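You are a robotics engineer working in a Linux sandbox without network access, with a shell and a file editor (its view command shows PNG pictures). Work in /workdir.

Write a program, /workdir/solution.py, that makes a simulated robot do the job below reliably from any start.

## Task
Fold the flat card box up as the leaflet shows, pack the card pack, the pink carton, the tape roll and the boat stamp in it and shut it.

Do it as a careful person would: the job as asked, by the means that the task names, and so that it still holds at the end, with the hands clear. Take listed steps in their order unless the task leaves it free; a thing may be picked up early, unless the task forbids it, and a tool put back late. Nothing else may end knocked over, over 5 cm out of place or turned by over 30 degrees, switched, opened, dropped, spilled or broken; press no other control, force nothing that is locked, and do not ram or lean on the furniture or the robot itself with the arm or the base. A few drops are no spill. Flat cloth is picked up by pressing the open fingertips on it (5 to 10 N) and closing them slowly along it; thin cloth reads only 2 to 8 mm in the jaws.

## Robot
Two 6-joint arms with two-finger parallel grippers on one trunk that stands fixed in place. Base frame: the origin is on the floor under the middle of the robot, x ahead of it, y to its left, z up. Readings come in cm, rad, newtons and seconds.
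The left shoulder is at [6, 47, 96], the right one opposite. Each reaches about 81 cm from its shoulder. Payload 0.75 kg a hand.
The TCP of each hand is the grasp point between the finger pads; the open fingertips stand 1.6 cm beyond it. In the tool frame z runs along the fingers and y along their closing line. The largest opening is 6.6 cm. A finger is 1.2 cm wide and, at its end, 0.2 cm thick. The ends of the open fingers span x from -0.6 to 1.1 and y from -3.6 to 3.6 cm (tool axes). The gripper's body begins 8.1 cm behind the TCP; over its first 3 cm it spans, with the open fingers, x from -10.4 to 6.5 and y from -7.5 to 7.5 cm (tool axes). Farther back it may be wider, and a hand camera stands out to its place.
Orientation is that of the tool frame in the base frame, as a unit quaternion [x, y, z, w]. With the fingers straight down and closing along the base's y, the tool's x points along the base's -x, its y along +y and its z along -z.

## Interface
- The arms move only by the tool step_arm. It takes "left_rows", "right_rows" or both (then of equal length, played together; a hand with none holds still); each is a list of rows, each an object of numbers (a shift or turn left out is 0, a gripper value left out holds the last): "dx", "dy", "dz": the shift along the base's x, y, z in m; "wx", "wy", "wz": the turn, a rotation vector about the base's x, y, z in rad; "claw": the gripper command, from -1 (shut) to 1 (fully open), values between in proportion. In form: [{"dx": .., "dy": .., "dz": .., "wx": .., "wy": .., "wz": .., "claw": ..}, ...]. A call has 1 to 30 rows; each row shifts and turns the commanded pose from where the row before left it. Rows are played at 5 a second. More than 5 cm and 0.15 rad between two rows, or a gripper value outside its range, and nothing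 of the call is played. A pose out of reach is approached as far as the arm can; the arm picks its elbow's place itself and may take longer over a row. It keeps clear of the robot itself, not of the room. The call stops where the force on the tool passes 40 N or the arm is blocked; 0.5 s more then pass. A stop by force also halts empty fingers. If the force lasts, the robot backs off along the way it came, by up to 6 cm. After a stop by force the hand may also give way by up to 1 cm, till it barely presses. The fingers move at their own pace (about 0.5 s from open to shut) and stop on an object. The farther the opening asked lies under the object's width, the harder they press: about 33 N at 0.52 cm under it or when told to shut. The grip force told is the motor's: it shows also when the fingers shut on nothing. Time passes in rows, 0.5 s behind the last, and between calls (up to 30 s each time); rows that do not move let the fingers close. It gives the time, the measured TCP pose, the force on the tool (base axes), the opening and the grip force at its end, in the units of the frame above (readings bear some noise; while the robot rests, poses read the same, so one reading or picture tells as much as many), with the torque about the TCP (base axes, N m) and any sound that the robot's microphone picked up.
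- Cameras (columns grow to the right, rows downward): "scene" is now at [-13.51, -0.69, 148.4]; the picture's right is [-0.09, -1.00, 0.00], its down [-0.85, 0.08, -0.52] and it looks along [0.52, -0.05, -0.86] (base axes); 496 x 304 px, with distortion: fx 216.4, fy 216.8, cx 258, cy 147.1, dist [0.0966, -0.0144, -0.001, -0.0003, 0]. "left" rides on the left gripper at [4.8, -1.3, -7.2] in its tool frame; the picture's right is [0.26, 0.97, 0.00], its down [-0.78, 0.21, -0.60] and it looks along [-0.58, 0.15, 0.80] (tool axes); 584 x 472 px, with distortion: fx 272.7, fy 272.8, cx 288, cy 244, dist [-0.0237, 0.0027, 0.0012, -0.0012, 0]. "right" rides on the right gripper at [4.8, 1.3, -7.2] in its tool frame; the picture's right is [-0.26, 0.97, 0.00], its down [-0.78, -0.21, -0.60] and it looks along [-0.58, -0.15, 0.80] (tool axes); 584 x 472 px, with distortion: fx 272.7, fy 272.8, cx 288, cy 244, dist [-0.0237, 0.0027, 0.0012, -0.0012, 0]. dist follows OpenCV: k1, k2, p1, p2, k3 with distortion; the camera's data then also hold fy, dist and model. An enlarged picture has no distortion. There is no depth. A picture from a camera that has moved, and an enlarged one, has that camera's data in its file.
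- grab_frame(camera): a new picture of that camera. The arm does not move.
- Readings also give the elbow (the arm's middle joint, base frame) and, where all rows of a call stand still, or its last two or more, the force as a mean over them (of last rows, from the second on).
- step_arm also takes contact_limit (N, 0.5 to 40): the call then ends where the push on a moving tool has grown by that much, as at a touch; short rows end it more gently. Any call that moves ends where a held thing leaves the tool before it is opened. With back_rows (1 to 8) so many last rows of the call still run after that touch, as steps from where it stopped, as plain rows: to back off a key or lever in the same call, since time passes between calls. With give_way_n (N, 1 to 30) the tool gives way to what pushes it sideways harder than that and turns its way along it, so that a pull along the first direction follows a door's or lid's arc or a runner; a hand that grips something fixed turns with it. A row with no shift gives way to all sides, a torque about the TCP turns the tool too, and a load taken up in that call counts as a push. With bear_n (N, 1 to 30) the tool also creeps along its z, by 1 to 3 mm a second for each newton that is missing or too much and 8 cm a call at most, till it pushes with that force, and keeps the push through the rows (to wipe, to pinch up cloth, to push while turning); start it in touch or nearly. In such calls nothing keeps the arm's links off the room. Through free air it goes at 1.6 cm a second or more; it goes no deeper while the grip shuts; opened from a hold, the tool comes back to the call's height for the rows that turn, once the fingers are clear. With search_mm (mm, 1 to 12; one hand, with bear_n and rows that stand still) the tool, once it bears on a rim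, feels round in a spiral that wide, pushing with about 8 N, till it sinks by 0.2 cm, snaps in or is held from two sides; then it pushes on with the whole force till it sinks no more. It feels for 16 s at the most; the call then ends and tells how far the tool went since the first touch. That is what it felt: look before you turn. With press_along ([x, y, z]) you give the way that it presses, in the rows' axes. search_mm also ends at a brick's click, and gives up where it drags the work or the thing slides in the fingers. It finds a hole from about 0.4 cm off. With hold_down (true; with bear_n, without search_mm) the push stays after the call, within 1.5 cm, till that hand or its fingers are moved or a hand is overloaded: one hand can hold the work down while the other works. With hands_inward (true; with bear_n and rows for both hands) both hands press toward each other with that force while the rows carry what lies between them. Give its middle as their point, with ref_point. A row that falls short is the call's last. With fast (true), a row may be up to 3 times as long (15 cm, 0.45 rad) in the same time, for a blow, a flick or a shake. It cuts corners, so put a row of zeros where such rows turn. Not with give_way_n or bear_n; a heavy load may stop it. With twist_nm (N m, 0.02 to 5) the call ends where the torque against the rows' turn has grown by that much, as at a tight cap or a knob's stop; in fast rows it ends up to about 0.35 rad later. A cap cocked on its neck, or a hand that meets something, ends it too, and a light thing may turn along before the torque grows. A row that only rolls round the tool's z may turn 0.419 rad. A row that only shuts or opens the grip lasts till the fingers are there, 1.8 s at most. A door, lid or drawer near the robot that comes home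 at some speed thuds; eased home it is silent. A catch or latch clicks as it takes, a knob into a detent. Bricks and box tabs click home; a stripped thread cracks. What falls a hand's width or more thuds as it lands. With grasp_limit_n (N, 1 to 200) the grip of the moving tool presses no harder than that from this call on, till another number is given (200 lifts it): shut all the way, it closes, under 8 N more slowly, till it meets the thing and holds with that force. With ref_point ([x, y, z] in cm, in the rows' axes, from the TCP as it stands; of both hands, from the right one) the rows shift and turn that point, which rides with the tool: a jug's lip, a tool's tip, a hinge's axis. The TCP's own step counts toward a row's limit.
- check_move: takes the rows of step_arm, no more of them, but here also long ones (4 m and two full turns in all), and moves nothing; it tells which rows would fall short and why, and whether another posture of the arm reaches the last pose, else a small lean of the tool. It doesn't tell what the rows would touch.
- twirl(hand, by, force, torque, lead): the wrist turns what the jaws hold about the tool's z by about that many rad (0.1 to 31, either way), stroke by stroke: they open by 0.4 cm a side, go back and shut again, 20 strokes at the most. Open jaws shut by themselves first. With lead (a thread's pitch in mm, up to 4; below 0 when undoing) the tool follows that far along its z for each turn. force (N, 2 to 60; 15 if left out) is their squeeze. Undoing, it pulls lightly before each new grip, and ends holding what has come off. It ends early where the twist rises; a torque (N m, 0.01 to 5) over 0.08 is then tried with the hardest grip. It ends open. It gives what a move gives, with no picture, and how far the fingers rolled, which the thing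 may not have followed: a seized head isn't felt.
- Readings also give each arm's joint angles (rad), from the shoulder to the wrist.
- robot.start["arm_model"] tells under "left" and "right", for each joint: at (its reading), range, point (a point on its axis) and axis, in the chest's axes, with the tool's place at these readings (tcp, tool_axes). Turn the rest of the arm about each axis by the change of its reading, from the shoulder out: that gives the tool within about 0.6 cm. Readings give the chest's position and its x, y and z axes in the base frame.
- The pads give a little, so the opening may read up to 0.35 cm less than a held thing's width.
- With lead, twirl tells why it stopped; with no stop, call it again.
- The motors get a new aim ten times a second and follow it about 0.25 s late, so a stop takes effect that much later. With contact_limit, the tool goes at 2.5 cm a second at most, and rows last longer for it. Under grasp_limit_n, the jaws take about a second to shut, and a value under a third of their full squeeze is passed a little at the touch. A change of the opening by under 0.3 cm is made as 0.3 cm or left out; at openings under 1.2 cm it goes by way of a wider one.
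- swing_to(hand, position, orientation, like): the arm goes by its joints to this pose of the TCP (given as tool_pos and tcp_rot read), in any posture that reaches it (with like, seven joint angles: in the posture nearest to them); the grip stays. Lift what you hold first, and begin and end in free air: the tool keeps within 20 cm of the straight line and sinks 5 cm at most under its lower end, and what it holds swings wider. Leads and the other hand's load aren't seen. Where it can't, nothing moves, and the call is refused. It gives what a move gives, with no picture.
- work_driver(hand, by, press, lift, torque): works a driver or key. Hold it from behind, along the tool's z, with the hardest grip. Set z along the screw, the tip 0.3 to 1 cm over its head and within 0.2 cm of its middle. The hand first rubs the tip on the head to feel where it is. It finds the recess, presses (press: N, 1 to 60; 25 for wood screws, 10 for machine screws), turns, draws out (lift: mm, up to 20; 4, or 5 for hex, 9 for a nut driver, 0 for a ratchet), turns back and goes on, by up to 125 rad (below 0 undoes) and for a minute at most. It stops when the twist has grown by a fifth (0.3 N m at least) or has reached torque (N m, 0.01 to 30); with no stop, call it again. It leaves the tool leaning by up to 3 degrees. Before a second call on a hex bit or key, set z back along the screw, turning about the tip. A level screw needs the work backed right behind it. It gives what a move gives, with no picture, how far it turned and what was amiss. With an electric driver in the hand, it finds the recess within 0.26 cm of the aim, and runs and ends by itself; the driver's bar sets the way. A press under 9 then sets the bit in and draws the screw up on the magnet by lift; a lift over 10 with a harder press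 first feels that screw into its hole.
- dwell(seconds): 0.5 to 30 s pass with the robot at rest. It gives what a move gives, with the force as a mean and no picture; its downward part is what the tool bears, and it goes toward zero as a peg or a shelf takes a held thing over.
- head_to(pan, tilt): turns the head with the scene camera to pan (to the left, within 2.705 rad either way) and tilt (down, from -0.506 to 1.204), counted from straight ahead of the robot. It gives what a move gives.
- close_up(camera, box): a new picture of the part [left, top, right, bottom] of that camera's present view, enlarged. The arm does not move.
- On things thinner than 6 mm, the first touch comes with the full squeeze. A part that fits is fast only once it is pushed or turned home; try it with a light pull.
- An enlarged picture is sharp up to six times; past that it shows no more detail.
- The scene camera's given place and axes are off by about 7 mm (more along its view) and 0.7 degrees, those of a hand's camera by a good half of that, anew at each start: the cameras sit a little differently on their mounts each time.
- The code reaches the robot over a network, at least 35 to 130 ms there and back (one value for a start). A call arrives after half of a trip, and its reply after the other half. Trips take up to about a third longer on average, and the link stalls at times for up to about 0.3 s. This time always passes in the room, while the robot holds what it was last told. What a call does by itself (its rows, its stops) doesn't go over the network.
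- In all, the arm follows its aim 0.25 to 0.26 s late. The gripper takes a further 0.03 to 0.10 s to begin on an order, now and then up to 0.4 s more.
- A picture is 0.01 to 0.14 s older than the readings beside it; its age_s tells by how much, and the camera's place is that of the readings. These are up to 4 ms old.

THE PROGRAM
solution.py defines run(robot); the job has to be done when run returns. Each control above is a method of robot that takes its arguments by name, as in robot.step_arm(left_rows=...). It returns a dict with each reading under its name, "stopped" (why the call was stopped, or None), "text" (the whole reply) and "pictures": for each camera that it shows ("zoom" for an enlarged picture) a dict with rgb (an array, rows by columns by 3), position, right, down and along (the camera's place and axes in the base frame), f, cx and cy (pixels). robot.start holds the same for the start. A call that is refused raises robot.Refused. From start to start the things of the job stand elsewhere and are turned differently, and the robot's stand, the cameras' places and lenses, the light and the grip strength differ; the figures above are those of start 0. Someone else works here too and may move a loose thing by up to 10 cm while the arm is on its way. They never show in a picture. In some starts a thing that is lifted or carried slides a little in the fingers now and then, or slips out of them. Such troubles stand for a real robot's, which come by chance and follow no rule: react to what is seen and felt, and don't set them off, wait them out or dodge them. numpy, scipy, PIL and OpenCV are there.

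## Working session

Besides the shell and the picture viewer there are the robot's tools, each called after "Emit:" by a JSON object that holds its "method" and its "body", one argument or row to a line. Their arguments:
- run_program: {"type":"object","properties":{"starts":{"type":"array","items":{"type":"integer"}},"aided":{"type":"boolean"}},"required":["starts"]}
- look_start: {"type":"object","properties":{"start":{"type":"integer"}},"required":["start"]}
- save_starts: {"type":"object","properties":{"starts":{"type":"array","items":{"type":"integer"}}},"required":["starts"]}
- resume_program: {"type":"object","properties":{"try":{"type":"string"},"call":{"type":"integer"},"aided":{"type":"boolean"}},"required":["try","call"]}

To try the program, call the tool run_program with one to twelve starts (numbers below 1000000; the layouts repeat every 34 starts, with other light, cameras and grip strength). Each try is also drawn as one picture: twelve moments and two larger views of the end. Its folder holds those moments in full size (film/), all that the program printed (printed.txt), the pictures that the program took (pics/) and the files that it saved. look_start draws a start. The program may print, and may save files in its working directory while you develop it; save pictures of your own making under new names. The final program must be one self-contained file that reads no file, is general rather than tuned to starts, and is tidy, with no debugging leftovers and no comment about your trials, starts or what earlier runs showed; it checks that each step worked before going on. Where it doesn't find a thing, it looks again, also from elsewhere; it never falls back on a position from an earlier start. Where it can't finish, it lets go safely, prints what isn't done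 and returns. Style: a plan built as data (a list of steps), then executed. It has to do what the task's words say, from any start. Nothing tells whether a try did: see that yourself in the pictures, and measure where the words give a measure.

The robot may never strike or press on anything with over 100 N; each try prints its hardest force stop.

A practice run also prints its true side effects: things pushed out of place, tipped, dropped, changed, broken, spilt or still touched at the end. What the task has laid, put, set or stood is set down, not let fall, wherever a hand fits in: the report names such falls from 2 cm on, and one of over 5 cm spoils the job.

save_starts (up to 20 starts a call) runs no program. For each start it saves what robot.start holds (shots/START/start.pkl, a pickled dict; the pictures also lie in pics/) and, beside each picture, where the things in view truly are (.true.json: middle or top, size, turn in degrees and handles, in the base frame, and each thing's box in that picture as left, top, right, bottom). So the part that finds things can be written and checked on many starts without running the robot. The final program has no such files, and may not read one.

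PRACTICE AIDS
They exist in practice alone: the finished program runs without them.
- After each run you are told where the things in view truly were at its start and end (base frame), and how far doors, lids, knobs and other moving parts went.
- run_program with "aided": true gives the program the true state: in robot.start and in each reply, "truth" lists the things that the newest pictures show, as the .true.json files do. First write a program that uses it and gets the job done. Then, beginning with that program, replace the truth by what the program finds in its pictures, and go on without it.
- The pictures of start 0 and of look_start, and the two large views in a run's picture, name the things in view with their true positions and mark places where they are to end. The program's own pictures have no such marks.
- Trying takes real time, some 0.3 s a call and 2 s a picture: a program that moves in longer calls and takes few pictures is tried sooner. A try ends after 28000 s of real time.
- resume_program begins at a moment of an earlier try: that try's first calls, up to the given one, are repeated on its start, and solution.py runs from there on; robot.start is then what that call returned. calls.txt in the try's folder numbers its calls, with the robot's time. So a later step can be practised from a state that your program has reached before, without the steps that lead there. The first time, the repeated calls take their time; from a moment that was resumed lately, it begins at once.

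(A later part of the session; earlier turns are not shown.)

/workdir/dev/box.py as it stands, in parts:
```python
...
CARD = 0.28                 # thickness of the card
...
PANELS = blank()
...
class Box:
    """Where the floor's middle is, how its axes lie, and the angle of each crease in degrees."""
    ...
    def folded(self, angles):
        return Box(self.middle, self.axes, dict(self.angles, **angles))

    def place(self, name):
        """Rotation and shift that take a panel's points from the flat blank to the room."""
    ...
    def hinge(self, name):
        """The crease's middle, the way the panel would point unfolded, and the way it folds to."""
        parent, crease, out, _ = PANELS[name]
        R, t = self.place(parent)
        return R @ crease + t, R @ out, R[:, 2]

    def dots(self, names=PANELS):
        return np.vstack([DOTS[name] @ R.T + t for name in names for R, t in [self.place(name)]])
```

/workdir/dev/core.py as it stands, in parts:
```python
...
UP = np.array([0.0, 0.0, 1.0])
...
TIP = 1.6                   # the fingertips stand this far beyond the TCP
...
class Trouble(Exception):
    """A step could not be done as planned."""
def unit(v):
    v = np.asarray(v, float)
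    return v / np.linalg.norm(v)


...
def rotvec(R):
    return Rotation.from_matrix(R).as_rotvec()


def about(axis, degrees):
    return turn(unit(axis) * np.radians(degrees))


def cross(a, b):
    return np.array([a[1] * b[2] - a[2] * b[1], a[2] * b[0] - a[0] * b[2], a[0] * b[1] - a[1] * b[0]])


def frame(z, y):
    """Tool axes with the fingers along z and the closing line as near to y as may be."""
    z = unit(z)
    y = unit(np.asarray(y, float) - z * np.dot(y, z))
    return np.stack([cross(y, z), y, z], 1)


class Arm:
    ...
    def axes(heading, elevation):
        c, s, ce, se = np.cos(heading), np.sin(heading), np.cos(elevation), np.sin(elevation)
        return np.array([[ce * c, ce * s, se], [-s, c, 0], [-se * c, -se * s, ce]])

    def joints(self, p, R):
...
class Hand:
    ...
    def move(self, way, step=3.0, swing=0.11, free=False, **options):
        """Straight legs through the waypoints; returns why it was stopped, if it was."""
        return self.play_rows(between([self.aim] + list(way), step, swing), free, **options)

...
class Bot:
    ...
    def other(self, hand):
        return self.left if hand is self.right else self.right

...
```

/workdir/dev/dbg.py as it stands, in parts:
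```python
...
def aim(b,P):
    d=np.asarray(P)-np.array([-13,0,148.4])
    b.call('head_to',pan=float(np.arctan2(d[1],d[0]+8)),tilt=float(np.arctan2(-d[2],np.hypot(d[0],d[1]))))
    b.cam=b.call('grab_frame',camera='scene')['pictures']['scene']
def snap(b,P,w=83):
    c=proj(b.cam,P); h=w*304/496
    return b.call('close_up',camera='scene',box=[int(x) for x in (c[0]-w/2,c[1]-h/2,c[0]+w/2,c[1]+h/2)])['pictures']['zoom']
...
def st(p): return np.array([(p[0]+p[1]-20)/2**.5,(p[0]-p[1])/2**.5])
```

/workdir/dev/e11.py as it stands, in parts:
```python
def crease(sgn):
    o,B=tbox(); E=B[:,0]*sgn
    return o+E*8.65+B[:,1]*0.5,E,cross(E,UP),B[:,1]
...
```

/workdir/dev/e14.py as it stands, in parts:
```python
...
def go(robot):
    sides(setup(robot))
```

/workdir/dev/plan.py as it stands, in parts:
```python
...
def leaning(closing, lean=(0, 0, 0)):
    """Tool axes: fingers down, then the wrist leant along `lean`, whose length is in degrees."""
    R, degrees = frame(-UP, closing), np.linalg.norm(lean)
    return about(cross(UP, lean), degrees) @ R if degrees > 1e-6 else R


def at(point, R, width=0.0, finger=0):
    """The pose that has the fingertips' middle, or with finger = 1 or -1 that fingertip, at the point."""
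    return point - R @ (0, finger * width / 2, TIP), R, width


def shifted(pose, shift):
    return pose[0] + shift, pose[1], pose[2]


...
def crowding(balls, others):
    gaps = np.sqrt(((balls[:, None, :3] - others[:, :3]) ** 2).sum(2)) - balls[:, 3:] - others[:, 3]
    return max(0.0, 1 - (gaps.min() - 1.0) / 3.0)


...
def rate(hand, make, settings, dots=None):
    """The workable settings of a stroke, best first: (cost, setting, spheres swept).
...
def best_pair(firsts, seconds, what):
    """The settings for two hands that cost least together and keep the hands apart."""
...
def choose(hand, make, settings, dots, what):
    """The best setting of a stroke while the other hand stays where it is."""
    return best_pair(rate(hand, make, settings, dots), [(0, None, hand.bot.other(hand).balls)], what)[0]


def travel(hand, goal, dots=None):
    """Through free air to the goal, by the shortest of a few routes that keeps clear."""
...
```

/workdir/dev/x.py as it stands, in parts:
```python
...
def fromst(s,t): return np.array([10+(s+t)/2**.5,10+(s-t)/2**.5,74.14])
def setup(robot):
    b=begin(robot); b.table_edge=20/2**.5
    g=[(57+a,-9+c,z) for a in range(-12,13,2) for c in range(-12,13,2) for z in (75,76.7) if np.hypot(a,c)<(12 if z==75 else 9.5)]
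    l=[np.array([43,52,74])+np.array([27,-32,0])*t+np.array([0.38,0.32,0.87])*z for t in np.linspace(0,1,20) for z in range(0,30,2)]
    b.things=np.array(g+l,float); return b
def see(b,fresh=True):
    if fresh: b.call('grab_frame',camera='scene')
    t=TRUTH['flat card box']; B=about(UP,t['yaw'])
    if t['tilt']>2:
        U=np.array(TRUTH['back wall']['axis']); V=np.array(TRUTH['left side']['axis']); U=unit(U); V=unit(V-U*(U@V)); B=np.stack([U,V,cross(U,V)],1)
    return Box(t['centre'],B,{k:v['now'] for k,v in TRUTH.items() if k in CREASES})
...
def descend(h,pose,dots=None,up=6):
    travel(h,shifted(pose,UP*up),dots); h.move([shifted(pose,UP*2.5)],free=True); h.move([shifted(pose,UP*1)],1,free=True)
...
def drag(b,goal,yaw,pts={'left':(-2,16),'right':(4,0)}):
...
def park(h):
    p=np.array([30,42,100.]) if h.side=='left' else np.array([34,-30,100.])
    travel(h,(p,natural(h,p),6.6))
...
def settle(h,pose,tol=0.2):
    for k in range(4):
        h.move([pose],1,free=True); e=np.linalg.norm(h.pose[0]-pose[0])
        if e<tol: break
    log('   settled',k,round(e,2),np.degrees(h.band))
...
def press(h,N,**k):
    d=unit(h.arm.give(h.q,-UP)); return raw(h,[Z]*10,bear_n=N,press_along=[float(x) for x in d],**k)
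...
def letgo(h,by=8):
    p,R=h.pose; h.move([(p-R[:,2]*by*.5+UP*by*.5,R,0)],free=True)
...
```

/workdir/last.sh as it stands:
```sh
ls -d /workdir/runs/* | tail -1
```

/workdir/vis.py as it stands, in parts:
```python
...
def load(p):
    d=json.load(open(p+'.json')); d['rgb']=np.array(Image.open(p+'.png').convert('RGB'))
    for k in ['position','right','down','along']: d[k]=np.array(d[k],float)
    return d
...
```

View /workdir/tmp/a.png

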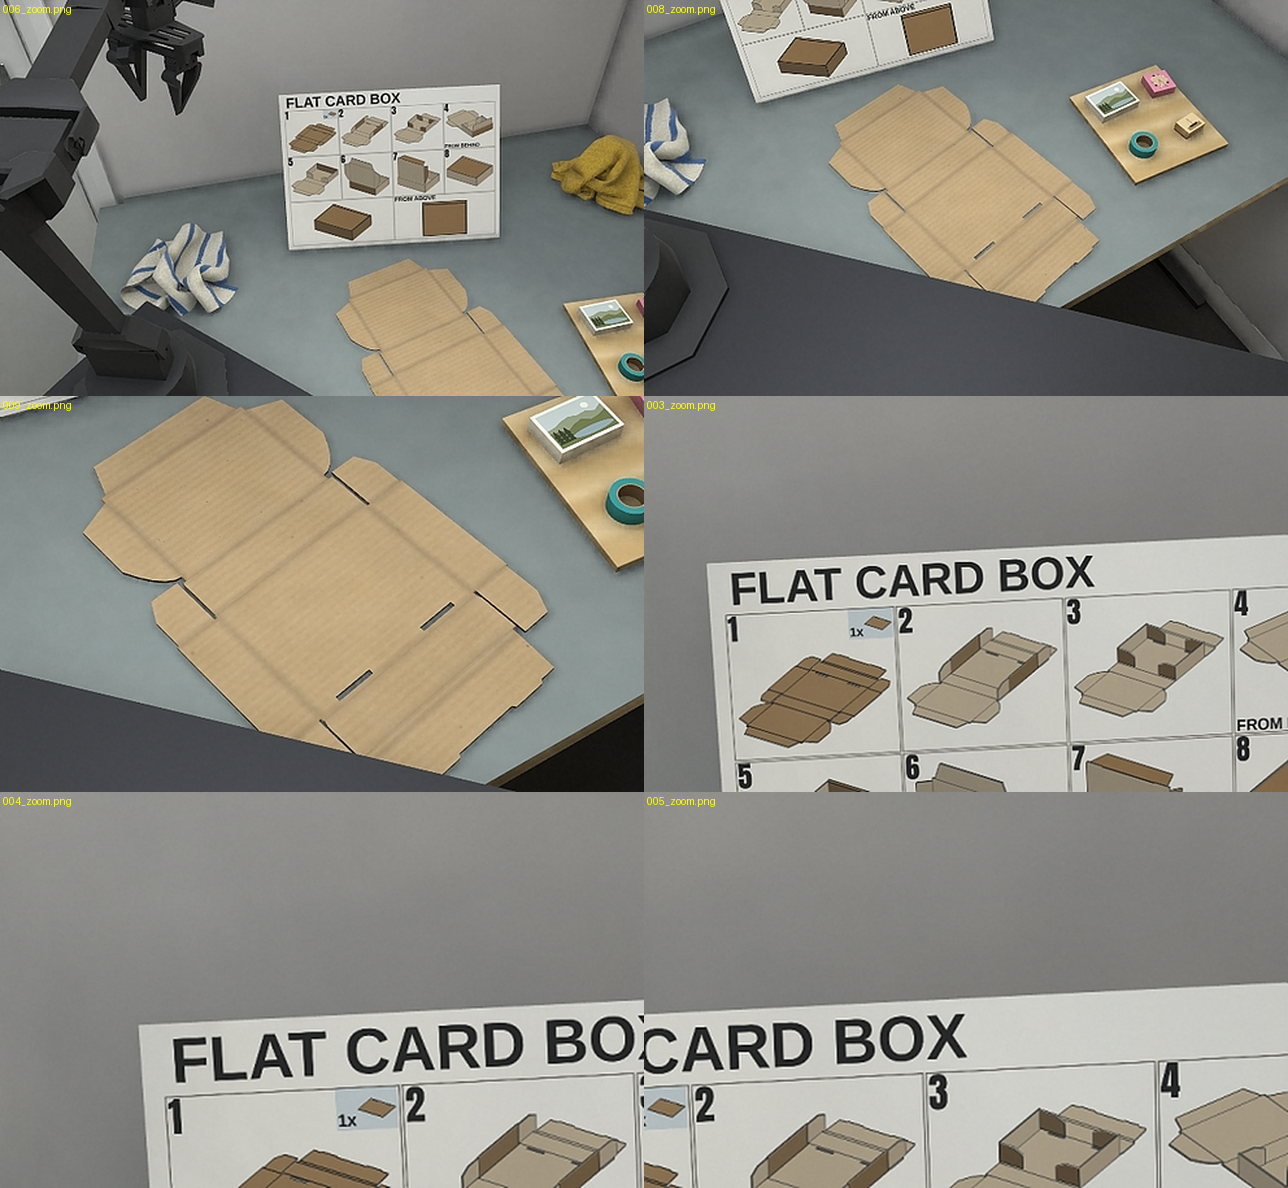

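```bash
cd /workdir; cat b.sh; cat > dev/fold.py <<'EOF'


# ---------------------------------------------------------------- strokes: the poses of a hand, given the box

def grip_pose(box, name, along, reach, width, skew, flip, off=0.0):
    """Jaws about a panel, the tips `reach` from its crease and `off` to its outer side."""
    c, out, normal = box.hinge(name)
    axis = cross(out, normal)
    F = about(axis, box.angles[name])
    R = F @ about(normal, skew) @ frame(-out, normal * flip)
    return at(c + axis * along + F @ (out * reach - normal * off), R, width)


def backed(pose, by):
    return shifted(pose, -by * pose[1][:, 2])


def pin_stroke(box, name):
    def make(u, v, tilt, toward, spin):
        return [at(box.point(name, u, v, CARD / 2), leaning(heading(spin), heading(toward) * tilt))]
    return make


def pin_settings(spots):
    leans = [(0, 0)] + [(tilt, toward) for tilt in (15, 30) for toward in range(0, 360, 45)]
    return [(cost + tilt / 150, (u, v, tilt, toward, spin))
            for cost, u, v in spots for tilt, toward in leans for spin in range(0, 360, 45)]


def skews(limit, step=10):
    return [(abs(skew) / 100, (skew, flip)) for skew in range(-limit, limit + 1, step) for flip in (1, -1)]


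def start_stroke(box):
    """Take the overhanging right front ear in the jaws and turn the right side up by it."""
    def make(skew, flip):
        def pose(angle, width, off=0.0):
            return grip_pose(box.folded({"right side": angle}), "right side", 9.0, 1.6, width, skew, flip, off)
        return [backed(pose(45, 6, 2), 4), pose(45, 6, 2), pose(45, 2.5, 0.6), pose(45, 0)] + \
               [pose(angle, 0) for angle in (60, 75, 90, 100, 85, 70, 52)] + [pose(52, 3), backed(pose(52, 3), 5)]
    return make


def wall_stroke(name, along, boxes, reach=1.6):
    """Take a wall in the jaws, lead it through these states of the box and let go."""
    def make(skew, flip):
        def pose(box, width):
            return grip_pose(box, name, along, reach, width, skew, flip)
        return [backed(pose(boxes[0], 3.5), 4), pose(boxes[0], 3.5)] + [pose(box, 0) for box in boxes] + \
               [pose(boxes[-1], 3), backed(pose(boxes[-1], 3), 5)]
    return make


def hinged(box, name, by):
    """The box with that panel left where it is and all the rest turned up about its crease."""
    c, out, normal = box.hinge(name)
    F = about(cross(out, normal), -by)
    return Box(c + F @ (box.middle - c), F @ box.axes, dict(box.angles, **{name: box.angles[name] + by}))


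def press_stroke(box, name, length):
    """One finger pad pushes a raised panel over, and its tip lays it flat."""
    c, out, normal = box.hinge(name)
    axis, start = cross(out, normal), box.angles[name] - 8

    def make(along, first, last, skew, flip):
        def pose(angle):
            lean = np.interp(angle, [45, 110], [first, last])
            L, F = about(axis, -lean), about(axis, angle)
            way = L @ -normal if angle < 90 - lean else F @ -out
            point = c + axis * along + F @ (out * length - normal * CARD / 2) + way * 1.3
            return at(point, L @ about(out, skew) @ frame(-normal, out * flip), 4.0, flip)
        poses = [pose(angle) for angle in np.linspace(start, 172, int((172 - start) / 12) + 2)]
        return [shifted(poses[0], out * 1.2)] + poses
    return make


def ear_stroke(box, name, radius=3.3):
    """One finger drags an ear round; then the jaws pinch it against its side wall."""
    c, out, normal = box.hinge(name)
    up = unit(c - box.hinge(PANELS[name][0])[0] - out * ((c - box.hinge(PANELS[name][0])[0]) @ out))
    c = c - up * 0.4

    def make(skew, lean, flip):
        R = about(normal, skew) @ about(out, lean) @ frame(-up, normal * flip)
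        angles = np.radians(np.linspace(min(box.angles[name], 100) - 35, 125, 11))
        poses = [at(c + radius * (out * np.cos(a) + normal * np.sin(a)), R, 6.0, flip) for a in angles]
        return poses + [at(c - out * 3.0 + normal * 0.4, R, width) for width in (3.0, 0.0)]
    return make


FRONT = ("front wall", "wall top", "inner wall")
ROLL = [(-3, 0, 0), (10, 3, 2), (25, 8, 6), (42, 15, 13), (60, 25, 22), (75, 35, 32), (87, 45, 42), (92, 57, 53),
        (92, 68, 62), (90, 78, 72)]


def roll_stroke(box):
    """One finger lifts the front wall and rolls its inner part over; then the jaws pinch the two together."""
    U, V, W = box.axes.T

    def make(u, first, last, skew, flip):
        def pose(angles):
            total, bent = sum(angles), box.folded(dict(zip(FRONT, angles)))
            lean = np.interp(total, [30, 120, 200], [first, last, 0])
            R = about(U, lean) @ about(V, skew) @ frame(-W, V * flip)
            point = bent.point("inner wall", u, -15.85, -CARD / 2)
            point += 1.8 * R[:, 2] if total < 90 - lean else 1.3 * bent.place("inner wall")[0][:, 1]
            return at(point, R, np.interp(total, [120, 175], [0, 6]), flip)
        poses = [pose(angles) for angles in ROLL]
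        return [shifted(poses[0], -V * 3)] + poses + [at(box.point("floor", u, -6.3, 1.2), poses[-1][1], width) for width in (2.5, 0)]
    return make
EOF
cat >> dev/plan.py <<'EOF'


def heading(degrees):
    return np.array([np.cos(np.radians(degrees)), np.sin(np.radians(degrees)), 0])
EOF
cat > tmp/off.py <<'EOF'
import sys,pickle,os
os.chdir('/workdir/tmp')
src=''.join(open('/workdir/dev/%s.py'%n).read() for n in 'core box plan fold dbg x'.split())
exec(src)
class Fake: start=pickle.load(open('/workdir/shots/1/start.pkl','rb'))
b=setup(Fake); L,H=b.left,b.right
def log(*a): pass
def BX(s,t,yaw,**a): return Box(fromst(s,t),about(UP,yaw),{k.replace('_',' '):v for k,v in a.items()})
def pair(h,make,S,dots,X,panel,spots,pdots=None):
    A=rate(h,make,S,dots)
    if not A: return 'A-'
    B=rate(b.other(h),pin_stroke(X,panel),pin_settings(spots),X.dots() if pdots is None else pdots)
    if not B: return 'B-'
    try: s=best_pair(A,B,'')
    except Trouble: return 'AB'
    a=[x for x in A if x[1]==s[0]][0]; c=[x for x in B if x[1]==s[1]][0]
    return '%.2f %s %s'%(a[0]+c[0]+crowding(a[2],c[2])**2,s[0],s[1])
def tmax(X): return max(st(p)[1] for p in X.dots() if st(p)[0]>9)
EOF
cat > tmp/s1.py <<'EOF'
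exec(open('/workdir/tmp/off.py').read())
import time
for yaw in (-35,-45,-55,-65):
  for t in (16,19,22):
    X=BX(0,t,yaw); s0=-2.2-st(X.point('right side',10.2,-9))[0]; X=BX(s0,t,yaw); t0=time.time()
    print(yaw,t,round(s0,1),'tmax %.1f'%tmax(X),X.point('right side',10.2,-9),pair(H,start_stroke(X),skews(30),None,X,'floor',[(0,-2,4),(0,2,5),(.02,-6,4)]),round(time.time()-t0,1))
X=BX(10,19,-45); print(grip_pose(X,'right side',9,1.6,0,0,1)[0]-X.middle)
EOF
python3 tmp/s1.py
```

```text
cd /workdir; F=""; for n in "$@"; do F="$F dev/$n.py"; done; cat $F > solution.py; python3 -m py_compile solution.py
-35 16 4.9 tmax 28.3 [ 27.97 -11.08  74.14] 0.54 (0, 1) (-2, 4, 30, 45, 135) 0.6
-35 19 4.9 tmax 31.3 [ 30.09 -13.2   74.14] 0.21 (0, 1) (-6, 4, 15, 45, 135) 0.6
-35 22 4.9 tmax 34.3 [ 32.21 -15.32  74.14] 0.13 (-10, 1) (-6, 4, 0, 0, 135) 0.6
-45 16 6.8 tmax 29.0 [ 26.97 -10.08  74.14] 0.37 (10, 1) (-6, 4, 15, 45, 135) 0.6
-45 19 6.8 tmax 32.0 [ 29.09 -12.2   74.14] 0.05 (0, 1) (-6, 4, 0, 0, 135) 0.6
-45 22 6.8 tmax 35.0 [ 31.21 -14.32  74.14] 0.05 (0, 1) (-6, 4, 0, 0, 135) 0.6
-55 16 8.4 tmax 31.2 [25.76 -8.87 74.14] 0.24 (10, 1) (-6, 4, 15, 45, 135) 0.6
-55 19 8.4 tmax 34.2 [ 27.88 -10.99  74.14] 0.03 (0, 1) (-6, 4, 0, 0, 135) 0.5
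-55 22 8.4 tmax 37.2 [ 30.   -13.11  74.14] 0.02 (0, 1) (-6, 4, 0, 0, 135) 0.5
-65 16 9.7 tmax 34.3 [24.36 -7.47 74.14] 0.32 (20, 1) (-6, 4, 15, 45, 135) 0.6
-65 19 9.7 tmax 37.3 [26.48 -9.59 74.14] 0.22 (10, 1) (-6, 4, 15, 45, 45) 0.6
-65 22 9.7 tmax 40.3 [ 28.6  -11.71  74.14] 0.02 (0, 1) (-6, 4, 0, 0, 135) 0.6
[  2.02 -14.74   0.  ]
```

```bash
cd /workdir; cat > tmp/s2.py <<'EOF'
exec(open('/workdir/tmp/off.py').read())
import time
for yaw,s,t in [(-45,12,20),(-45,16,20),(-45,20,20),(-30,14,22),(-30,18,22),(-60,14,17),(-60,18,17),(-15,14,24)]:
    print('==',yaw,s,t,fromst(s,t),'tmax %.1f'%tmax(BX(s,t,yaw)))
    X=BX(s,t,yaw,right_side=50)
    seq=[X]+[hinged(X,'left side',a).folded({'right side':50-a*.25}) for a in (20,40,55,70)]
    pd=np.vstack([y.dots() for y in seq])
    print(' break',pair(H,wall_stroke('right side',-1.5,seq),skews(40),None,X,'left side',[(0,-11,0),(0,-11,4),(0,-11,-4)],pd))
    X=BX(s,t,yaw,right_side=50,left_side=33)
    S=[(abs(sk)/100+abs(l1-20)/200+abs(l0-25)/200,(a,l0,l1,sk,fl)) for a in (-3,0,3) for l0 in (15,30) for l1 in (10,25) for sk in range(-30,31,15) for fl in (1,-1)]
    for h,nm,sg in ((H,'right side',-1),(L,'left side',1)):
        print(' ',nm,pair(h,press_stroke(X,nm,4.33),S,X.dots([n for n in PANELS if not n.startswith(nm.split()[0])]),X,'floor',[(0,sg*3,v) for v in (-4,0,4)]))
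    X=BX(s,t,yaw,right_side=85,left_side=85)
    S=[(abs(sk)/100+abs(l)/100,(sk,l,fl)) for l in (-15,0,15) for sk in range(-30,31,15) for fl in (1,-1)]
    for nm in ('left front ear','left back ear','right front ear','right back ear'):
      for h in (L,H):
        print(' ',nm,h.side,pair(h,ear_stroke(X,nm),S,None,X,'floor',[(0,u,v) for u in (-5,0,5) for v in (-4,4)]))
EOF
time python3 tmp/s2.py
```

```text
== -45 12 20 [32.63  4.34 74.14] tmax 33.0
 break 0.54 (-20, 1) (-11, 4, 15, 90, 180)
  right side 0.19 (3, 30, 25, 0, -1) (-3, 4, 15, 90, 135)
  left side 0.35 (3, 30, 25, 30, 1) (3, -4, 0, 0, 45)
  left front ear left A-
  left front ear right A-
  left back ear left 0.01 (0, 0, -1) (5, -4, 0, 0, 135)
  left back ear right A-
  right front ear left AB
  right front ear right 0.01 (0, 0, 1) (-5, 4, 0, 0, 135)
  right back ear left 1.18 (15, -15, 1) (-5, -4, 15, 270, 225)
  right back ear right 0.58 (-30, 15, 1) (-5, 4, 0, 0, 270)
== -45 16 20 [35.46  7.17 74.14] tmax 33.0
 break 0.93 (-40, 1) (-11, 4, 15, 90, 225)
  right side 0.30 (3, 30, 25, 15, -1) (-3, 0, 15, 90, 135)
  left side 0.45 (0, 30, 25, 30, 1) (3, -4, 15, 225, 45)
  left front ear left A-
  left front ear right A-
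  left back ear left 0.10 (0, 0, 1) (5, -4, 15, 270, 0)
  left back ear right A-
  right front ear left 3.16 (30, 15, 1) (-5, -4, 30, 225, 135)
  right front ear right 0.06 (0, 0, 1) (-5, 4, 0, 0, 135)
  right back ear left 1.07 (0, -15, 1) (-5, -4, 15, 180, 135)
  right back ear right 1.02 (-30, 0, 1) (-5, 4, 30, 90, 90)
== -45 20 20 [38.28 10.   74.14] tmax 33.0
 break A-
  right side 0.34 (3, 30, 25, 15, -1) (-3, 0, 15, 90, 135)
  left side 0.48 (3, 15, 10, 15, 1) (3, -4, 15, 225, 45)
  left front ear left 0.82 (-30, -15, -1) (5, -4, 30, 270, 45)
  left front ear right A-
  left back ear left 0.13 (0, 0, -1) (5, -4, 15, 225, 45)
  left back ear right A-
  right front ear left 2.19 (30, 15, 1) (-5, -4, 30, 225, 315)
  right front ear right 0.15 (-15, 0, 1) (-5, 4, 0, 0, 135)
  right back ear left 0.93 (0, -15, 1) (-5, -4, 30, 225, 135)
  right back ear right A-
== -30 14 22 [35.46  4.34 74.14] tmax 36.5
 break 1.43 (-20, 1) (-11, 4, 30, 90, 135)
  right side 0.32 (3, 15, 25, 15, 1) (-3, 4, 15, 45, 135)
  left side 0.50 (3, 15, 25, 30, 1) (3, -4, 0, 0, 45)
  left front ear left A-
  left front ear right A-
  left back ear left 0.10 (0, 0, 1) (5, -4, 15, 270, 0)
  left back ear right 1.64 (30, 15, -1) (5, 4, 30, 45, 135)
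  right front ear left A-
  right front ear right 0.15 (-15, 0, 1) (-5, 4, 0, 0, 135)
  right back ear left 0.56 (15, -15, 1) (-5, -4, 15, 225, 45)
  right back ear right 1.54 (-30, -15, 1) (-5, 4, 30, 90, 180)
== -30 18 22 [38.28  7.17 74.14] tmax 36.9
 break A-
  right side 0.37 (3, 30, 25, 30, 1) (-3, 4, 0, 0, 135)
  left side 0.47 (3, 30, 25, 30, 1) (3, -4, 15, 225, 0)
  left front ear left 1.31 (-30, -15, -1) (5, -4, 30, 270, 0)
  left front ear right A-
  left back ear left 0.10 (0, 0, -1) (5, -4, 15, 225, 45)
  left back ear right A-
  right front ear left A-
  right front ear right 0.16 (-15, 0, 1) (-5, 4, 0, 0, 135)
  right back ear left 0.66 (15, -15, 1) (-5, -4, 15, 225, 45)
  right back ear right A-
== -60 14 17 [31.92  7.88 74.14] tmax 33.8
 break 1.22 (-30, 1) (-11, 4, 15, 90, 90)
  right side 0.16 (3, 30, 25, 0, -1) (-3, 4, 15, 90, 135)
  left side 0.33 (3, 30, 25, 15, 1) (3, -4, 15, 225, 45)
  left front ear left A-
  left front ear right A-
  left back ear left 0.02 (0, 0, -1) (5, -4, 0, 0, 45)
  left back ear right A-
  right front ear left AB
  right front ear right 0.10 (0, 0, 1) (-5, 4, 15, 45, 90)
  right back ear left 1.63 (15, -15, 1) (-5, -4, 30, 270, 45)
  right back ear right 0.45 (-30, 0, -1) (-5, 4, 15, 90, 135)
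== -60 18 17 [34.75 10.71 74.14] tmax 33.8
 break A-
  right side 0.23 (3, 30, 25, 0, -1) (-3, 4, 15, 90, 135)
  left side 0.31 (3, 30, 25, 15, 1) (3, -4, 15, 225, 45)
  left front ear left 1.28 (-30, -15, -1) (5, -4, 30, 270, 45)
  left front ear right A-
  left back ear left 0.10 (0, 0, 1) (5, -4, 15, 225, 45)
  left back ear right A-
  right front ear left AB
  right front ear right 0.15 (0, -15, 1) (-5, 4, 0, 0, 90)
  right back ear left 1.16 (0, -15, 1) (0, -4, 30, 225, 45)
  right back ear right 0.72 (-30, 0, -1) (-5, 4, 15, 90, 225)
== -15 14 24 [36.87  2.93 74.14] tmax 40.2
 break A-
  right side 0.38 (3, 15, 25, 30, 1) (-3, 4, 0, 0, 135)
  left side A-
  left front ear left A-
  left front ear right A-
  left back ear left 0.33 (0, 15, -1) (5, -4, 15, 270, 0)
  left back ear right 1.12 (30, 15, 1) (5, 4, 30, 45, 135)
  right front ear left A-
  right front ear right 0.15 (-15, 0, 1) (-5, 4, 0, 0, 270)
  right back ear left 0.36 (15, -15, 1) (-5, -4, 0, 0, 0)
  right back ear right A-
real	1m17.095s
user	1m10.128s
sys	0m0.107s
```

```bash
cd /workdir; python3 - <<'EOF'
import re
s=open('dev/fold.py').read()
s=s.replace("poses = [at(c + radius * (out * np.cos(a) + normal * np.sin(a)), R, 6.0, flip) for a in angles]",
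"poses = [at(c + radius * (out * np.cos(a) + normal * np.sin(a)), R, np.clip(np.degrees(a) / 15, 0, 5.5), flip) for a in angles]")
open('dev/fold.py','w').write(s)
EOF
cat > tmp/s2.py <<'EOF'
exec(open('/workdir/tmp/off.py').read())
import time
for yaw,s,t in eval(sys.argv[1]):
    print('==',yaw,s,t,fromst(s,t),'tmax %.1f'%tmax(BX(s,t,yaw)))
    X=BX(s,t,yaw,right_side=85,left_side=85)
    S=[(abs(sk)/100+abs(l)/100,(sk,l,fl)) for l in (-15,0,15) for sk in range(-40,41,20) for fl in (1,-1)]
    for nm,h in (('left front ear',L),('right back ear',H)):
        print(' ',nm,h.side,pair(h,ear_stroke(X,nm),S,None,X,'floor',[(0,u,v) for u in (-5,5) for v in (-4,4)]))
EOF
python3 tmp/s2.py "[(-45,14,20),(-45,16,20),(-45,18,20),(-55,14,19),(-55,16,19)]" > tmp/o1 & python3 tmp/s2.py "[(-55,18,19),(-65,16,17),(-65,18,17),(-70,21,13),(-45,22,17)]"; wait; cat tmp/o1
python3 - <<'EOF'
import json,numpy as np
for n in range(34):
    T={t['name']:t for t in json.load(open(f'/workdir/shots/{n}/pics/000_scene.true.json'))['things']}
    B=T.get('goods board'); X=T['flat card box']
    if not B: print(n,'no board'); continue
    a=np.radians(B['yaw']); c=np.array(B['centre'][:2]); U=np.array([np.cos(a),np.sin(a)]);V=np.array([-U[1],U[0]])
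    P=[c+U*-8.5+V*j*9.5 for j in (-1,1)]
    print(n,[(round((p[0]+p[1]-20)/2**.5),round((p[0]-p[1])/2**.5)) for p in P],'box',round((sum(X['centre'][:2])-20)/2**.5),round((X['centre'][0]-X['centre'][1])/2**.5),X['yaw'],end=' | ' if n%2==0 else '\n')
EOF
```

```text
== -55 18 19 [36.16  9.29 74.14] tmax 34.2
  left front ear left 0.41 (-20, 0, -1) (5, -4, 30, 270, 0)
  right back ear right 1.12 (-40, 0, 1) (-5, 4, 30, 45, 135)
== -65 16 17 [33.33  9.29 74.14] tmax 35.3
  left front ear left 0.59 (-40, 0, -1) (5, -4, 15, 270, 45)
  right back ear right 0.52 (-20, 15, 1) (-5, -4, 0, 0, 180)
== -65 18 17 [34.75 10.71 74.14] tmax 35.3
  left front ear left 0.40 (-20, 0, 1) (5, -4, 30, 270, 0)
  right back ear right 0.65 (-40, 0, -1) (-5, 4, 15, 90, 225)
== -70 21 13 [34.04 15.66 74.14] tmax 32.6
  left front ear left 0.40 (-20, 0, 1) (5, -4, 30, 225, 45)
  right back ear right 1.37 (-40, 0, -1) (-5, 4, 15, 90, 225)
== -45 22 17 [37.58 13.54 74.14] tmax 30.0
  left front ear left 0.48 (-20, 0, -1) (5, -4, 30, 270, 0)
  right back ear right A-
== -45 14 20 [34.04  5.76 74.14] tmax 33.0
  left front ear left 0.88 (-20, -15, -1) (5, -4, 30, 315, 0)
  right back ear right 1.07 (-40, 15, 1) (-5, 4, 15, 90, 90)
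== -45 16 20 [35.46  7.17 74.14] tmax 33.0
  left front ear left 0.68 (-20, -15, -1) (5, -4, 30, 315, 0)
  right back ear right 0.99 (-40, 15, 1) (-5, -4, 15, 90, 0)
== -45 18 20 [36.87  8.59 74.14] tmax 33.0
  left front ear left 0.57 (-20, 0, -1) (5, -4, 30, 270, 0)
  right back ear right 1.25 (-40, 15, 1) (-5, -4, 15, 90, 0)
== -55 14 19 [33.33  6.46 74.14] tmax 34.2
  left front ear left 0.99 (-40, 0, 1) (5, -4, 30, 315, 0)
  right back ear right 0.66 (-20, 15, 1) (-5, 4, 15, 90, 90)
== -55 16 19 [34.75  7.88 74.14] tmax 34.2
  left front ear left 0.60 (-40, 0, 1) (5, -4, 30, 270, 0)
  right back ear right 1.03 (-20, 15, 1) (-5, -4, 0, 0, 180)
0 no board
1 [(11, 39), (30, 40)] box 21 18 -44.0
2 [(14, 36), (32, 41)] box 21 17 -53.0 | 3 no board
4 no board
5 no board
6 no board
7 no board
8 [(13, 35), (31, 39)] box 19 19 -38.0 | 9 no board
10 [(15, 23), (33, 28)] box 25 2 -50.0 | 11 no board
12 no board
13 no board
14 [(13, 35), (32, 38)] box 20 18 -45.0 | 15 [(6, 45), (23, 36)] box 20 18 -49.0
16 no board
17 no board
18 no board
19 no board
20 no board
21 no board
22 no board
23 no board
24 [(10, 38), (29, 40)] box 19 14 -44.0 | 25 no board
26 no board
27 no board
28 no board
29 [(12, 37), (31, 41)] box 20 19 -44.0
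30 [(18, 21), (34, 31)] box 25 0 -41.0 | 31 no board
32 no board
33 no board
```

```bash
cd /workdir; cat > dev/y.py <<'EOF'

def brief(X): return '%s yaw %.0f z %.1f tilt %.0f %s'%(st(X.middle),X.yaw,X.middle[2],np.degrees(np.arccos(min(1,X.axes[2,2]))),{''.join(w[0] for w in k.split())+k[-1]:round(v) for k,v in X.angles.items() if abs(v)>2.5})
def rp(b,h,t):
    X=see(b,False); p,R=h.pose
    log('  ',b.n,t,h.side[0],X.axes.T@(p+R[:,2]*TIP-X.middle),'err',np.round(X.axes.T@(p-h.aim[0]),1),'w',h.opening,h.grip,np.round(X.axes.T@h.force),brief(X))
def look(b,tag=''):
    for h in (b.left,b.right):
        if np.linalg.norm(h.pose[0]-PARK[h.side])>4: park(h)
    X=see(b); z=snap(b,X.middle+X.axes[:,1]*4,130); X=see(b,False); DATA.append(dict(pic=z,truth=dict(TRUTH),tag=tag)); log('LOOK',b.n,tag,brief(X)); return X
PARK={'left':np.array([30,42,100.]),'right':np.array([34,-30,100.])}
def arrive(h,pose,X):
    travel(h,shifted(pose,UP*6),X.dots()); h.move([shifted(pose,UP*2)],free=True); settle(h,pose)
def pinned(b,h,make,S,dots,X,panel,spots,what,pdots=None):
    g=b.other(h); pm=pin_stroke(X,panel)
    a,c=best_pair(rate(h,make,S,dots),rate(g,pm,pin_settings(spots),X.dots() if pdots is None else pdots),what)
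    way=make(*a); travel(h,shifted(way[0],UP*6),X.dots())
    descend(g,pm(*c)[0],X.dots()); press(g,20,hold_down=True); rp(b,g,'pin'); return way
def steps(b,h,way,step=0.8,each=2):
    for i in range(0,len(way),each):
        part=[]; w=h.aim[2]
        for p in way[i:i+each]:
            part+=[p]*(3 if abs(p[2]-w)>1.4 else 1); w=p[2]
        if h.move(part,step,0.08): raise Trouble('stopped')
        rp(b,h,'.')
def away(h,X):
    p,R=h.pose; h.move([(p+UP*6,R,h.aim[2])],free=True)
def start_side(b):
    H=b.right; X=look(b)
    way=pinned(b,H,start_stroke(X),skews(30),None,X,'floor',[(0,-2,4),(0,2,5),(.02,-6,4)],'start')
    H.move([shifted(way[0],UP*2)],free=True); settle(H,way[0]); steps(b,H,way[1:]); away(H,X); letgo(b.left)
def carry(b,h,name,goal,yaw):
    X=look(b); Y=Box(goal,about(UP,yaw),X.angles); make=wall_stroke(name,-1 if h is b.right else 1,[X,Y])
    way=make(*choose(h,make,skews(40),None,'carry')); arrive(h,way[0],X); steps(b,h,way[1:],each=1); away(h,X)
def break_left(b):
    H=b.right; X=look(b); th=X.angles['right side']
    seq=[hinged(X,'left side',a).folded({'right side':th-a*.2}) for a in (0,10,20,30,40,50,60,70,62,54,46,38)]
    make=wall_stroke('right side',-1.5,seq)
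    way=pinned(b,H,make,skews(40),None,X,'left side',[(0,-11,0),(0,-11,4),(0,-11,-4)],'break',np.vstack([y.dots() for y in seq[:8:2]]))
    H.move([shifted(way[0],UP*2)],free=True); settle(H,way[0]); steps(b,H,way[1:-2],1.5)
    letgo(b.left); rp(b,H,'unpinned')
    dn=wall_stroke('right side',-1.5,[hinged(X,'left side',a).folded({'right side':th}) for a in (30,20,10,0)])
    H.last=None
    a=min(skews(40),key=lambda s:np.abs(make(*s[1])[0][1]-way[0][1]).max())[1]
    steps(b,H,dn(*a)[2:],1.5); away(H,X)
def press_side(b,h,name):
    X=look(b); sg=1 if 'left' in name else -1
    S=[(abs(sk)/100+abs(l1-20)/200+abs(l0-25)/200+abs(a)/100,(a,l0,l1,sk,fl)) for a in (-3,0,3) for l0 in (15,30) for l1 in (10,25) for sk in range(-30,31,15) for fl in (1,-1)]
    way=pinned(b,h,press_stroke(X,name,4.33),S,X.dots([n for n in PANELS if not n.startswith(name.split()[0])]),X,'floor',[(0,sg*3,v) for v in (-4,0,4)],name)
    h.move([shifted(way[0],UP*2)],free=True); settle(h,way[0]); steps(b,h,way[1:],each=3)
    press(h,25); rp(b,h,'press')
    p,R=h.pose; E=X.hinge(name)[1]
    h.move([(p+UP*3+E,R,4),(p+UP*5+E*3,R,4),(p+UP*9+E*3,R,4)],free=True); letgo(b.other(h))
def go(robot):
    b=setup(robot); X=see(b); aim(b,np.array([33,5,74.]))
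    try: job(b)
    finally: log('end',b.n)
EOF
cat > dev/e16.py <<'EOF'
def job(b):
    drag(b,fromst(7.8,19),-52)
    start_side(b)
    carry(b,b.right,'right side',fromst(12,19.5),-50)
    break_left(b)
    press_side(b,b.right,'right side')
    press_side(b,b.left,'left side')
    look(b)
EOF
./b.sh core box plan fold dbg x y e16
```

```text
(no output)
```

Emit:
{"method": "run_program", "body": {
  "starts": [1],
  "aided": true
}}

```text
start 1: the program ran to its end; ended at 123 s after 63 calls; force stops 1, the hardest at 40 N; side effects: order box left side is still touched; picture: runs/031_start1/film.png
truly, at the start (base frame, cm): flat card box middle [37.4, 11.7, 74.1], turned -44.0 degrees; card pack middle [59.2, -4.0, 75.7], turned -43.0 degrees; flat card box inside top [37.5, 11.8, 74.3], turned -44.0 degrees; pink carton middle [65.4, -10.5, 75.7], turned -54.0 degrees; tape roll middle [52.0, -10.2, 75.7], turned 133.0 degrees; boat stamp middle [57.8, -16.4, 75.7], turned -37.0 degrees; flat card box right front ear middle [38.8, -2.3, 74.1], turned to -0.0 degrees (shut 90.0, open 0.0); flat card box left front ear middle [23.4, 12.8, 74.1], turned to -0.0 degrees (shut 90.0, open 0.0); flat card box front wall middle [31.3, 5.4, 74.1], turned to -0.0 degrees (shut 90.0, open 0.0); flat card box wall top middle [29.5, 3.6, 74.1], turned to -0.0 degrees (shut 90.0, open 0.0); flat card box inner wall middle [27.8, 1.9, 74.1], turned to 0.0 degrees (shut 90.0, open 0.0); flat card box left side middle [29.7, 19.3, 74.1], turned to 0.0 degrees (shut 90.0, open 0.0); flat card box left back ear middle [35.8, 25.5, 74.1], turned to 0.0 degrees (shut 90.0, open 0.0); flat card box right side middle [45.2, 4.2, 74.1], turned to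 0.0 degrees (shut 90.0, open 0.0); flat card box back wall middle [43.6, 18.0, 74.1], turned to -0.0 degrees (shut 90.0, open 0.0); goods board middle [58.0, -10.0, 74.4], turned -47.0 degrees
truly, at the end (base frame, cm): flat card box middle [31.5, 4.8, 74.2], turned -47.0 degrees; card pack middle [59.2, -4.0, 75.7], turned -43.0 degrees; flat card box inside top [31.6, 4.9, 74.3], turned -47.0 degrees; pink carton middle [65.4, -10.5, 75.7], turned -54.0 degrees; tape roll middle [52.0, -10.2, 75.7], turned 133.0 degrees; boat stamp middle [57.8, -16.4, 75.7], turned -37.0 degrees; flat card box right side middle [38.4, -2.6, 75.8], turned to 47.9 degrees (shut 90.0, open 0.0); flat card box left back ear middle [30.5, 18.6, 74.2], turned to 1.5 degrees (shut 90.0, open 0.0); flat card box left side middle [24.1, 12.6, 74.1], turned to -0.0 degrees (shut 90.0, open 0.0); flat card box right back ear middle [44.8, 3.4, 75.7], turned to 0.3 degrees (shut 90.0, open 0.0); flat card box right front ear middle [31.8, -8.8, 75.7], turned to -1.1 degrees (shut 90.0, open 0.0); flat card box back wall middle [37.9, 10.8, 74.2], turned to 0.0 degrees (shut 90.0, open 0.0); flat card box left lid wing middle [37.4, 23.8, 74.2], turned to 0.2 degrees (shut 90.0, open 0.0); flat card box front wall middle [25.0, -1.3, 74.2], turned to 0.0 degrees (shut 90.0, open 0.0); flat card box left front ear middle [17.5, 6.4, 74.2], turned to 0.1 degrees (shut 90.0, open 0.0); flat card box wall top middle [23.2, -3.0, 74.2], turned to -0.0 degrees (shut 90.0, open 0.0)
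truly, parts that move: flat card box right front ear turns from 90 (shut) to 0 (open) degrees: -0 at the start, -6.7 to 6.2 on the way, -1.1 at the end; flat card box left front ear turns from 90 (shut) to 0 (open) degrees: -0 at the start, -0 to 0.1 on the way, 0.1 at the end; flat card box front wall turns from 90 (shut) to 0 (open) degrees: -0 at the start, -0.1 to 0.1 on the way, 0 at the end; flat card box wall top turns from 90 (shut) to 0 (open) degrees: -0 at the start, -0 to -0 on the way, -0 at the end; flat card box inner wall turns from 90 (shut) to 0 (open) degrees: 0 at the start, 0 to 0 on the way, -0 at the end; flat card box left side turns from 90 (shut) to 0 (open) degrees: 0 at the start, -0.1 to 2.1 on the way, -0 at the end; flat card box left back ear turns from 90 (shut) to 0 (open) degrees: 0 at the start, 0 to 1.5 on the way, 1.5 at the end; flat card box right side turns from 90 (shut) to 0 (open) degrees: 0 at the start, 0 to 90.6 on the way, 47.9 at the end
```

```bash
cd /workdir; cat $(./last.sh)/log.txt | cut -c1-220
```

```text
drag [20.58 18.17] -44.0
left [-1.98 14.68  0.17] [-1.98 14.68  0.17] w 0.0 18.6 [-9.  0.  5.] {} [31.1, 3.0, 74.1] -48.0 0
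right [ 3.59 -1.19  0.24] [ 3.59 -1.19  0.24] w 0.0 18.7 [-2. 12.  9.] {} [31.1, 3.0, 74.1] -48.0 0
drag [ 9.9  19.94] -48.00000000000001
left [-2.01 14.73  0.19] [-2.01 14.73  0.19] w 0.0 18.9 [-8.  2.  9.] {} [29.7, 1.8, 74.1] -50.0 0
right [ 3.61 -1.53  0.23] [ 3.61 -1.53  0.23] w 0.0 18.5 [-1. 11.  8.] {} [29.7, 1.8, 74.1] -50.0 0
drag [ 8.13 19.73] -50.0
LOOK 21  [ 7.85 19.59] yaw -50 z 74.2 tilt 0 {}
   chose start [0.   0.02 0.07] ((0, 1), (-6, 4, 0, 0, 135))
   26 pin l [-6.94  3.96  0.08] err [0. 0. 0.] w 0.0 18.7 [ 1. -1. 27.] [ 7.85 19.59] yaw -50 z 74.1 tilt 0 {}
   settled 2 0.16 [0.16 0.59 0.34 0.1  0.19 0.18]
   31 . r [10.97 -9.08  0.43] err [ 0.8 -0.1 -0.4] w 2.42 3.0 [ 6.  5. -6.] [ 7.85 19.59] yaw -50 z 74.1 tilt 0 {'rse': 3, 'rfer': -6}
   32 . r [10.71 -9.54  1.7 ] err [ 1.3 -0.1  0.2] w 0.63 12.0 [ 9. -8.  9.] [ 8.13 19.45] yaw -49 z 74.1 tilt 0 {'rse': 51, 'rfer': -7}
   33 . r [10.03 -9.93  1.18] err [ 1.9  0.2 -0.2] w 0.21 23.4 [ 11. -15.   0.] [ 8.56 19.73] yaw -47 z 74.4 tilt 0 {'rse': 91, 'rfer': 6}
   34 . r [ 9.97 -9.87  1.07] err [ 1.7  0.3 -0.5] w 0.21 24.0 [ 4.  7. -8.] [ 8.56 19.73] yaw -47 z 74.2 tilt 0 {'rse': 89, 'rfer': 4}
   35 . r [ 9.99 -8.4   1.83] err [0.2 0.8 0.5] w 0.21 24.0 [-0. -0.  5.] [ 8.13 19.45] yaw -50 z 74.1 tilt 0 {'rse': 57, 'rfer': -4}
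   36 . r [12.98 -9.13  5.41] err [0.1 0.1 0.1] w 3.0 0.2 [-0.  4. -5.] [ 8.13 19.45] yaw -50 z 74.1 tilt 0 {'rse': 48}
LOOK 42  [ 8.2  19.23] yaw -50 z 74.1 tilt 0 {'rse': 48}
   chose carry [0.1 0.  0. ] ((-10, -1), None)
   settled 1 0.17 [0.14 0.56 0.33 0.04 0.2  0.08]
   47 . r [10.66  1.11  2.25] err [0.9 0.1 1.1] w 3.34 0.0 [  8. -26.  24.] [ 8.2  19.23] yaw -50 z 74.1 tilt 0 {'rse': 48}
   48 . r [10.1   1.32  1.91] err [0.1 0.6 0.7] w 0.21 23.7 [ 2. -2.  9.] [ 8.2  18.95] yaw -48 z 74.1 tilt 0 {'rse': 52}
   49 . r [10.12  1.14  1.9 ] err [-0.2  0.1  0.7] w 0.21 23.8 [ -1. -11.   8.] [11.46 18.95] yaw -47 z 74.1 tilt 0 {'rse': 52}
   50 . r [9.84 1.06 2.08] err [-0.5  0.1  0.8] w 2.83 0.0 [  1. -11.  13.] [11.53 18.88] yaw -47 z 74.1 tilt 0 {'rse': 48}
   51 . r [13.85 -0.33  4.57] err [ 0.2 -0.3 -0.3] w 3.0 0.0 [ 1. 10. -6.] [11.53 18.88] yaw -47 z 74.1 tilt 0 {'rse': 48}
LOOK 55  [11.53 18.88] yaw -47 z 74.1 tilt 0 {'rse': 48}
   chose break [0.2  0.11 0.  ] ((-20, 1), (-11, 4, 15, 45, 270))
   60 pin l [-11.47   3.78  -0.03] err [0. 0. 0.] w 0.0 19.2 [-1.  2. 32.] [11.53 18.88] yaw -47 z 74.2 tilt 0 {'rse': 48}
   settled 0 0.11 [0.14 0.53 0.35 0.03 0.2  0.09]
STOP stopped in row 4 (right hand): the force on the tool passed its limit at 40 N (the readings are from after the
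end 63
TROUBLE stopped
```

```bash
cd /workdir; cat > tmp/k2.py <<'EOF'
exec(open('/workdir/tmp/off.py').read())
D=pickle.load(open('/workdir/runs/%s/data.pkl'%sys.argv[1],'rb'))
lo,hi=int(sys.argv[2]),int(sys.argv[3])
for d in D:
    if 'n' not in d or not lo<=d['n']<=hi: continue
    s=d['hand']; h=getattr(b,s); p=np.array(d[s+'_tool_pos']); R=Rotation.from_quat(d[s+'_tcp_rot']).as_matrix(); a=d[s]['aim']; c=d[s]['command']
    T=d['truth']; e=T['right front ear']
    print(d['n'],'tip',p+R[:,2]*TIP,'z',R[:,2],'y',R[:,1],'rot err',np.degrees(rotvec(R@a[1].T)),'q',np.degrees(h.arm.joints(p,R)).round(0),'dq',np.degrees(h.arm.joints(p,R)-h.arm.joints(*c)).round(1),'F',d[s+'_force'],'M',d[s+'_moment'])
    print('    ear',e['centre'],e['pivot'],e['axis'],e['now'],'box',T['flat card box']['centre'],T['flat card box']['yaw'],T['flat card box']['tilt'],'off plane',round((np.array(e['centre'])-p)@R[:,1],2))
EOF
python3 tmp/k2.py 031_start1 30 36;  python3 tmp/k2.py 031_start1 62 63
```

```text
30 tip [ 31.43 -14.9   76.63] z [-0.46  0.54 -0.7 ] y [-0.45  0.55  0.71] rot err [0. 0. 0.] q [ 30.  41.  95.  53.  60. -47.] dq [ 1.1 -0.2  4.3  3.  -2.2 -3.9] F [1.6, 1.3, -1.4] M [-0.01, 0.12, 0.18]
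    ear [29.4, -12.4, 74.2] [31.6, -10.7, 74.2] [-0.64, 0.77, -0.01] 0.0 box [29.4, 1.7, 74.1] -50.0 0 off plane 0.55
31 tip [ 29.49 -12.54  74.53] z [-0.45  0.54 -0.71] y [-0.44  0.55  0.71] rot err [-0.38  0.36 -0.88] q [ 34.  38.  96.  58.  56. -49.] dq [-0.2 -0.9  3.9  2.8 -2.2 -4.4] F [7.6, -1.3, -6.2] M [0.02, 0.2, 0.17]
    ear [29.4, -12.4, 74.0] [31.5, -10.7, 74.3] [-0.64, 0.77, -0.05] -5.9 box [29.4, 1.7, 74.1] -50.0 0 off plane -0.26
32 tip [ 29.32 -12.34  75.8 ] z [-0.32  0.39 -0.87] y [-0.55  0.67  0.5 ] rot err [-0.13  0.09 -0.76] q [ 41.  46.  97.  43.  47. -31.] dq [-0.9  0.2  4.3  2.7 -1.6 -4.7] F [-0.1, -12.1, 9.1] M [0.22, 0.36, 0.13]
    ear [29.3, -11.7, 75.6] [31.2, -9.8, 75.9] [-0.41, 0.48, -0.78] -6.7 box [29.5, 2.0, 74.1] -49.0 0 off plane 0.34
33 tip [ 29.58 -12.01  75.58] z [ 0.02 -0.03 -1.  ] y [-0.57  0.82 -0.04] rot err [-1.74 -1.24 -5.09] q [57. 46. 91. -3. 46. 24.] dq [-0.8  0.4  4.3  0.5 -1.9  1. ] F [-3.2, -17.9, 0.5] M [0.15, -0.05, -0.33]
    ear [29.0, -10.1, 76.9] [31.2, -8.5, 76.9] [0.03, -0.03, -1.0] 6.2 box [30.0, 2.1, 74.4] -47.0 2 off plane 1.85
34 tip [ 29.58 -11.92  75.27] z [-0.03  0.04 -1.  ] y [-0.59  0.81  0.05] rot err [-1.89 -1.36 -4.  ] q [55. 47. 92.  4. 44. 16.] dq [-0.1 -1.2  3.5 -0.2 -2.2  1.1] F [7.8, 1.3, -8.1] M [-0.49, 0.23, -0.24]
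    ear [29.1, -10.3, 76.5] [31.2, -8.6, 76.6] [-0.01, 0.01, -1.0] 4.5 box [30.0, 2.1, 74.2] -47.0 1 off plane 1.65
35 tip [ 29.49 -11.05  75.93] z [-0.38  0.49 -0.79] y [-0.5   0.61  0.62] rot err [ 0.71 -0.84 -1.05] q [ 39.  43.  96.  53.  51. -40.] dq [ 0.9  1.1  3.6  3.5 -3.  -3.7] F [-0.4, -0.3, 5.0] M [0.1, -0.35, -0.17]
    ear [29.1, -11.4, 75.9] [31.1, -9.6, 76.0] [-0.36, 0.42, -0.83] -3.8 box [29.5, 2.0, 74.1] -50.0 0 off plane -0.03
36 tip [ 30.85 -13.82  79.51] z [-0.39  0.47 -0.79] y [-0.5   0.61  0.61] rot err [-0.34 -0.26 -0.48] q [ 35.  48.  96.  47.  56. -37.] dq [ 1.2 -0.2  4.3  2.8 -2.8 -3.5] F [2.5, 2.7, -5.4] M [0.04, -0.06, -0.13]
    ear [29.2, -11.6, 75.7] [31.3, -9.8, 75.8] [-0.43, 0.51, -0.74] -1.1 box [29.5, 2.0, 74.1] -50.0 0 off plane -0.14
62 tip [39.99 -3.99 78.01] z [-0.18  0.7  -0.7 ] y [-0.5   0.54  0.67] rot err [0. 0. 0.] q [ 37.  35.  78.  64.  48. -45.] dq [ 1.4  1.3  4.6  3.7 -2.2 -5.1] F [0.6, 0.1, 3.2] M [0.01, 0.13, 0.2]
    ear [31.8, -8.8, 75.7] [33.8, -7.0, 75.8] [-0.46, 0.49, -0.74] -1.1 box [31.5, 4.8, 74.2] -47.0 0 off plane -0.03
63 tip [39.7  -2.15 76.52] z [-0.17  0.71 -0.69] y [-0.49  0.55  0.68] rot err [0. 0. 0.] q [ 38.  32.  75.  66.  46. -44.] dq [0. 0. 0. 0. 0. 0.] F [2.9, 5.4, 0.2] M [0.03, -0.13, -0.16]
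    ear [31.8, -8.8, 75.7] [33.8, -6.9, 75.8] [-0.46, 0.49, -0.74] -1.1 box [31.5, 4.8, 74.2] -47.0 0 off plane -0.35
```

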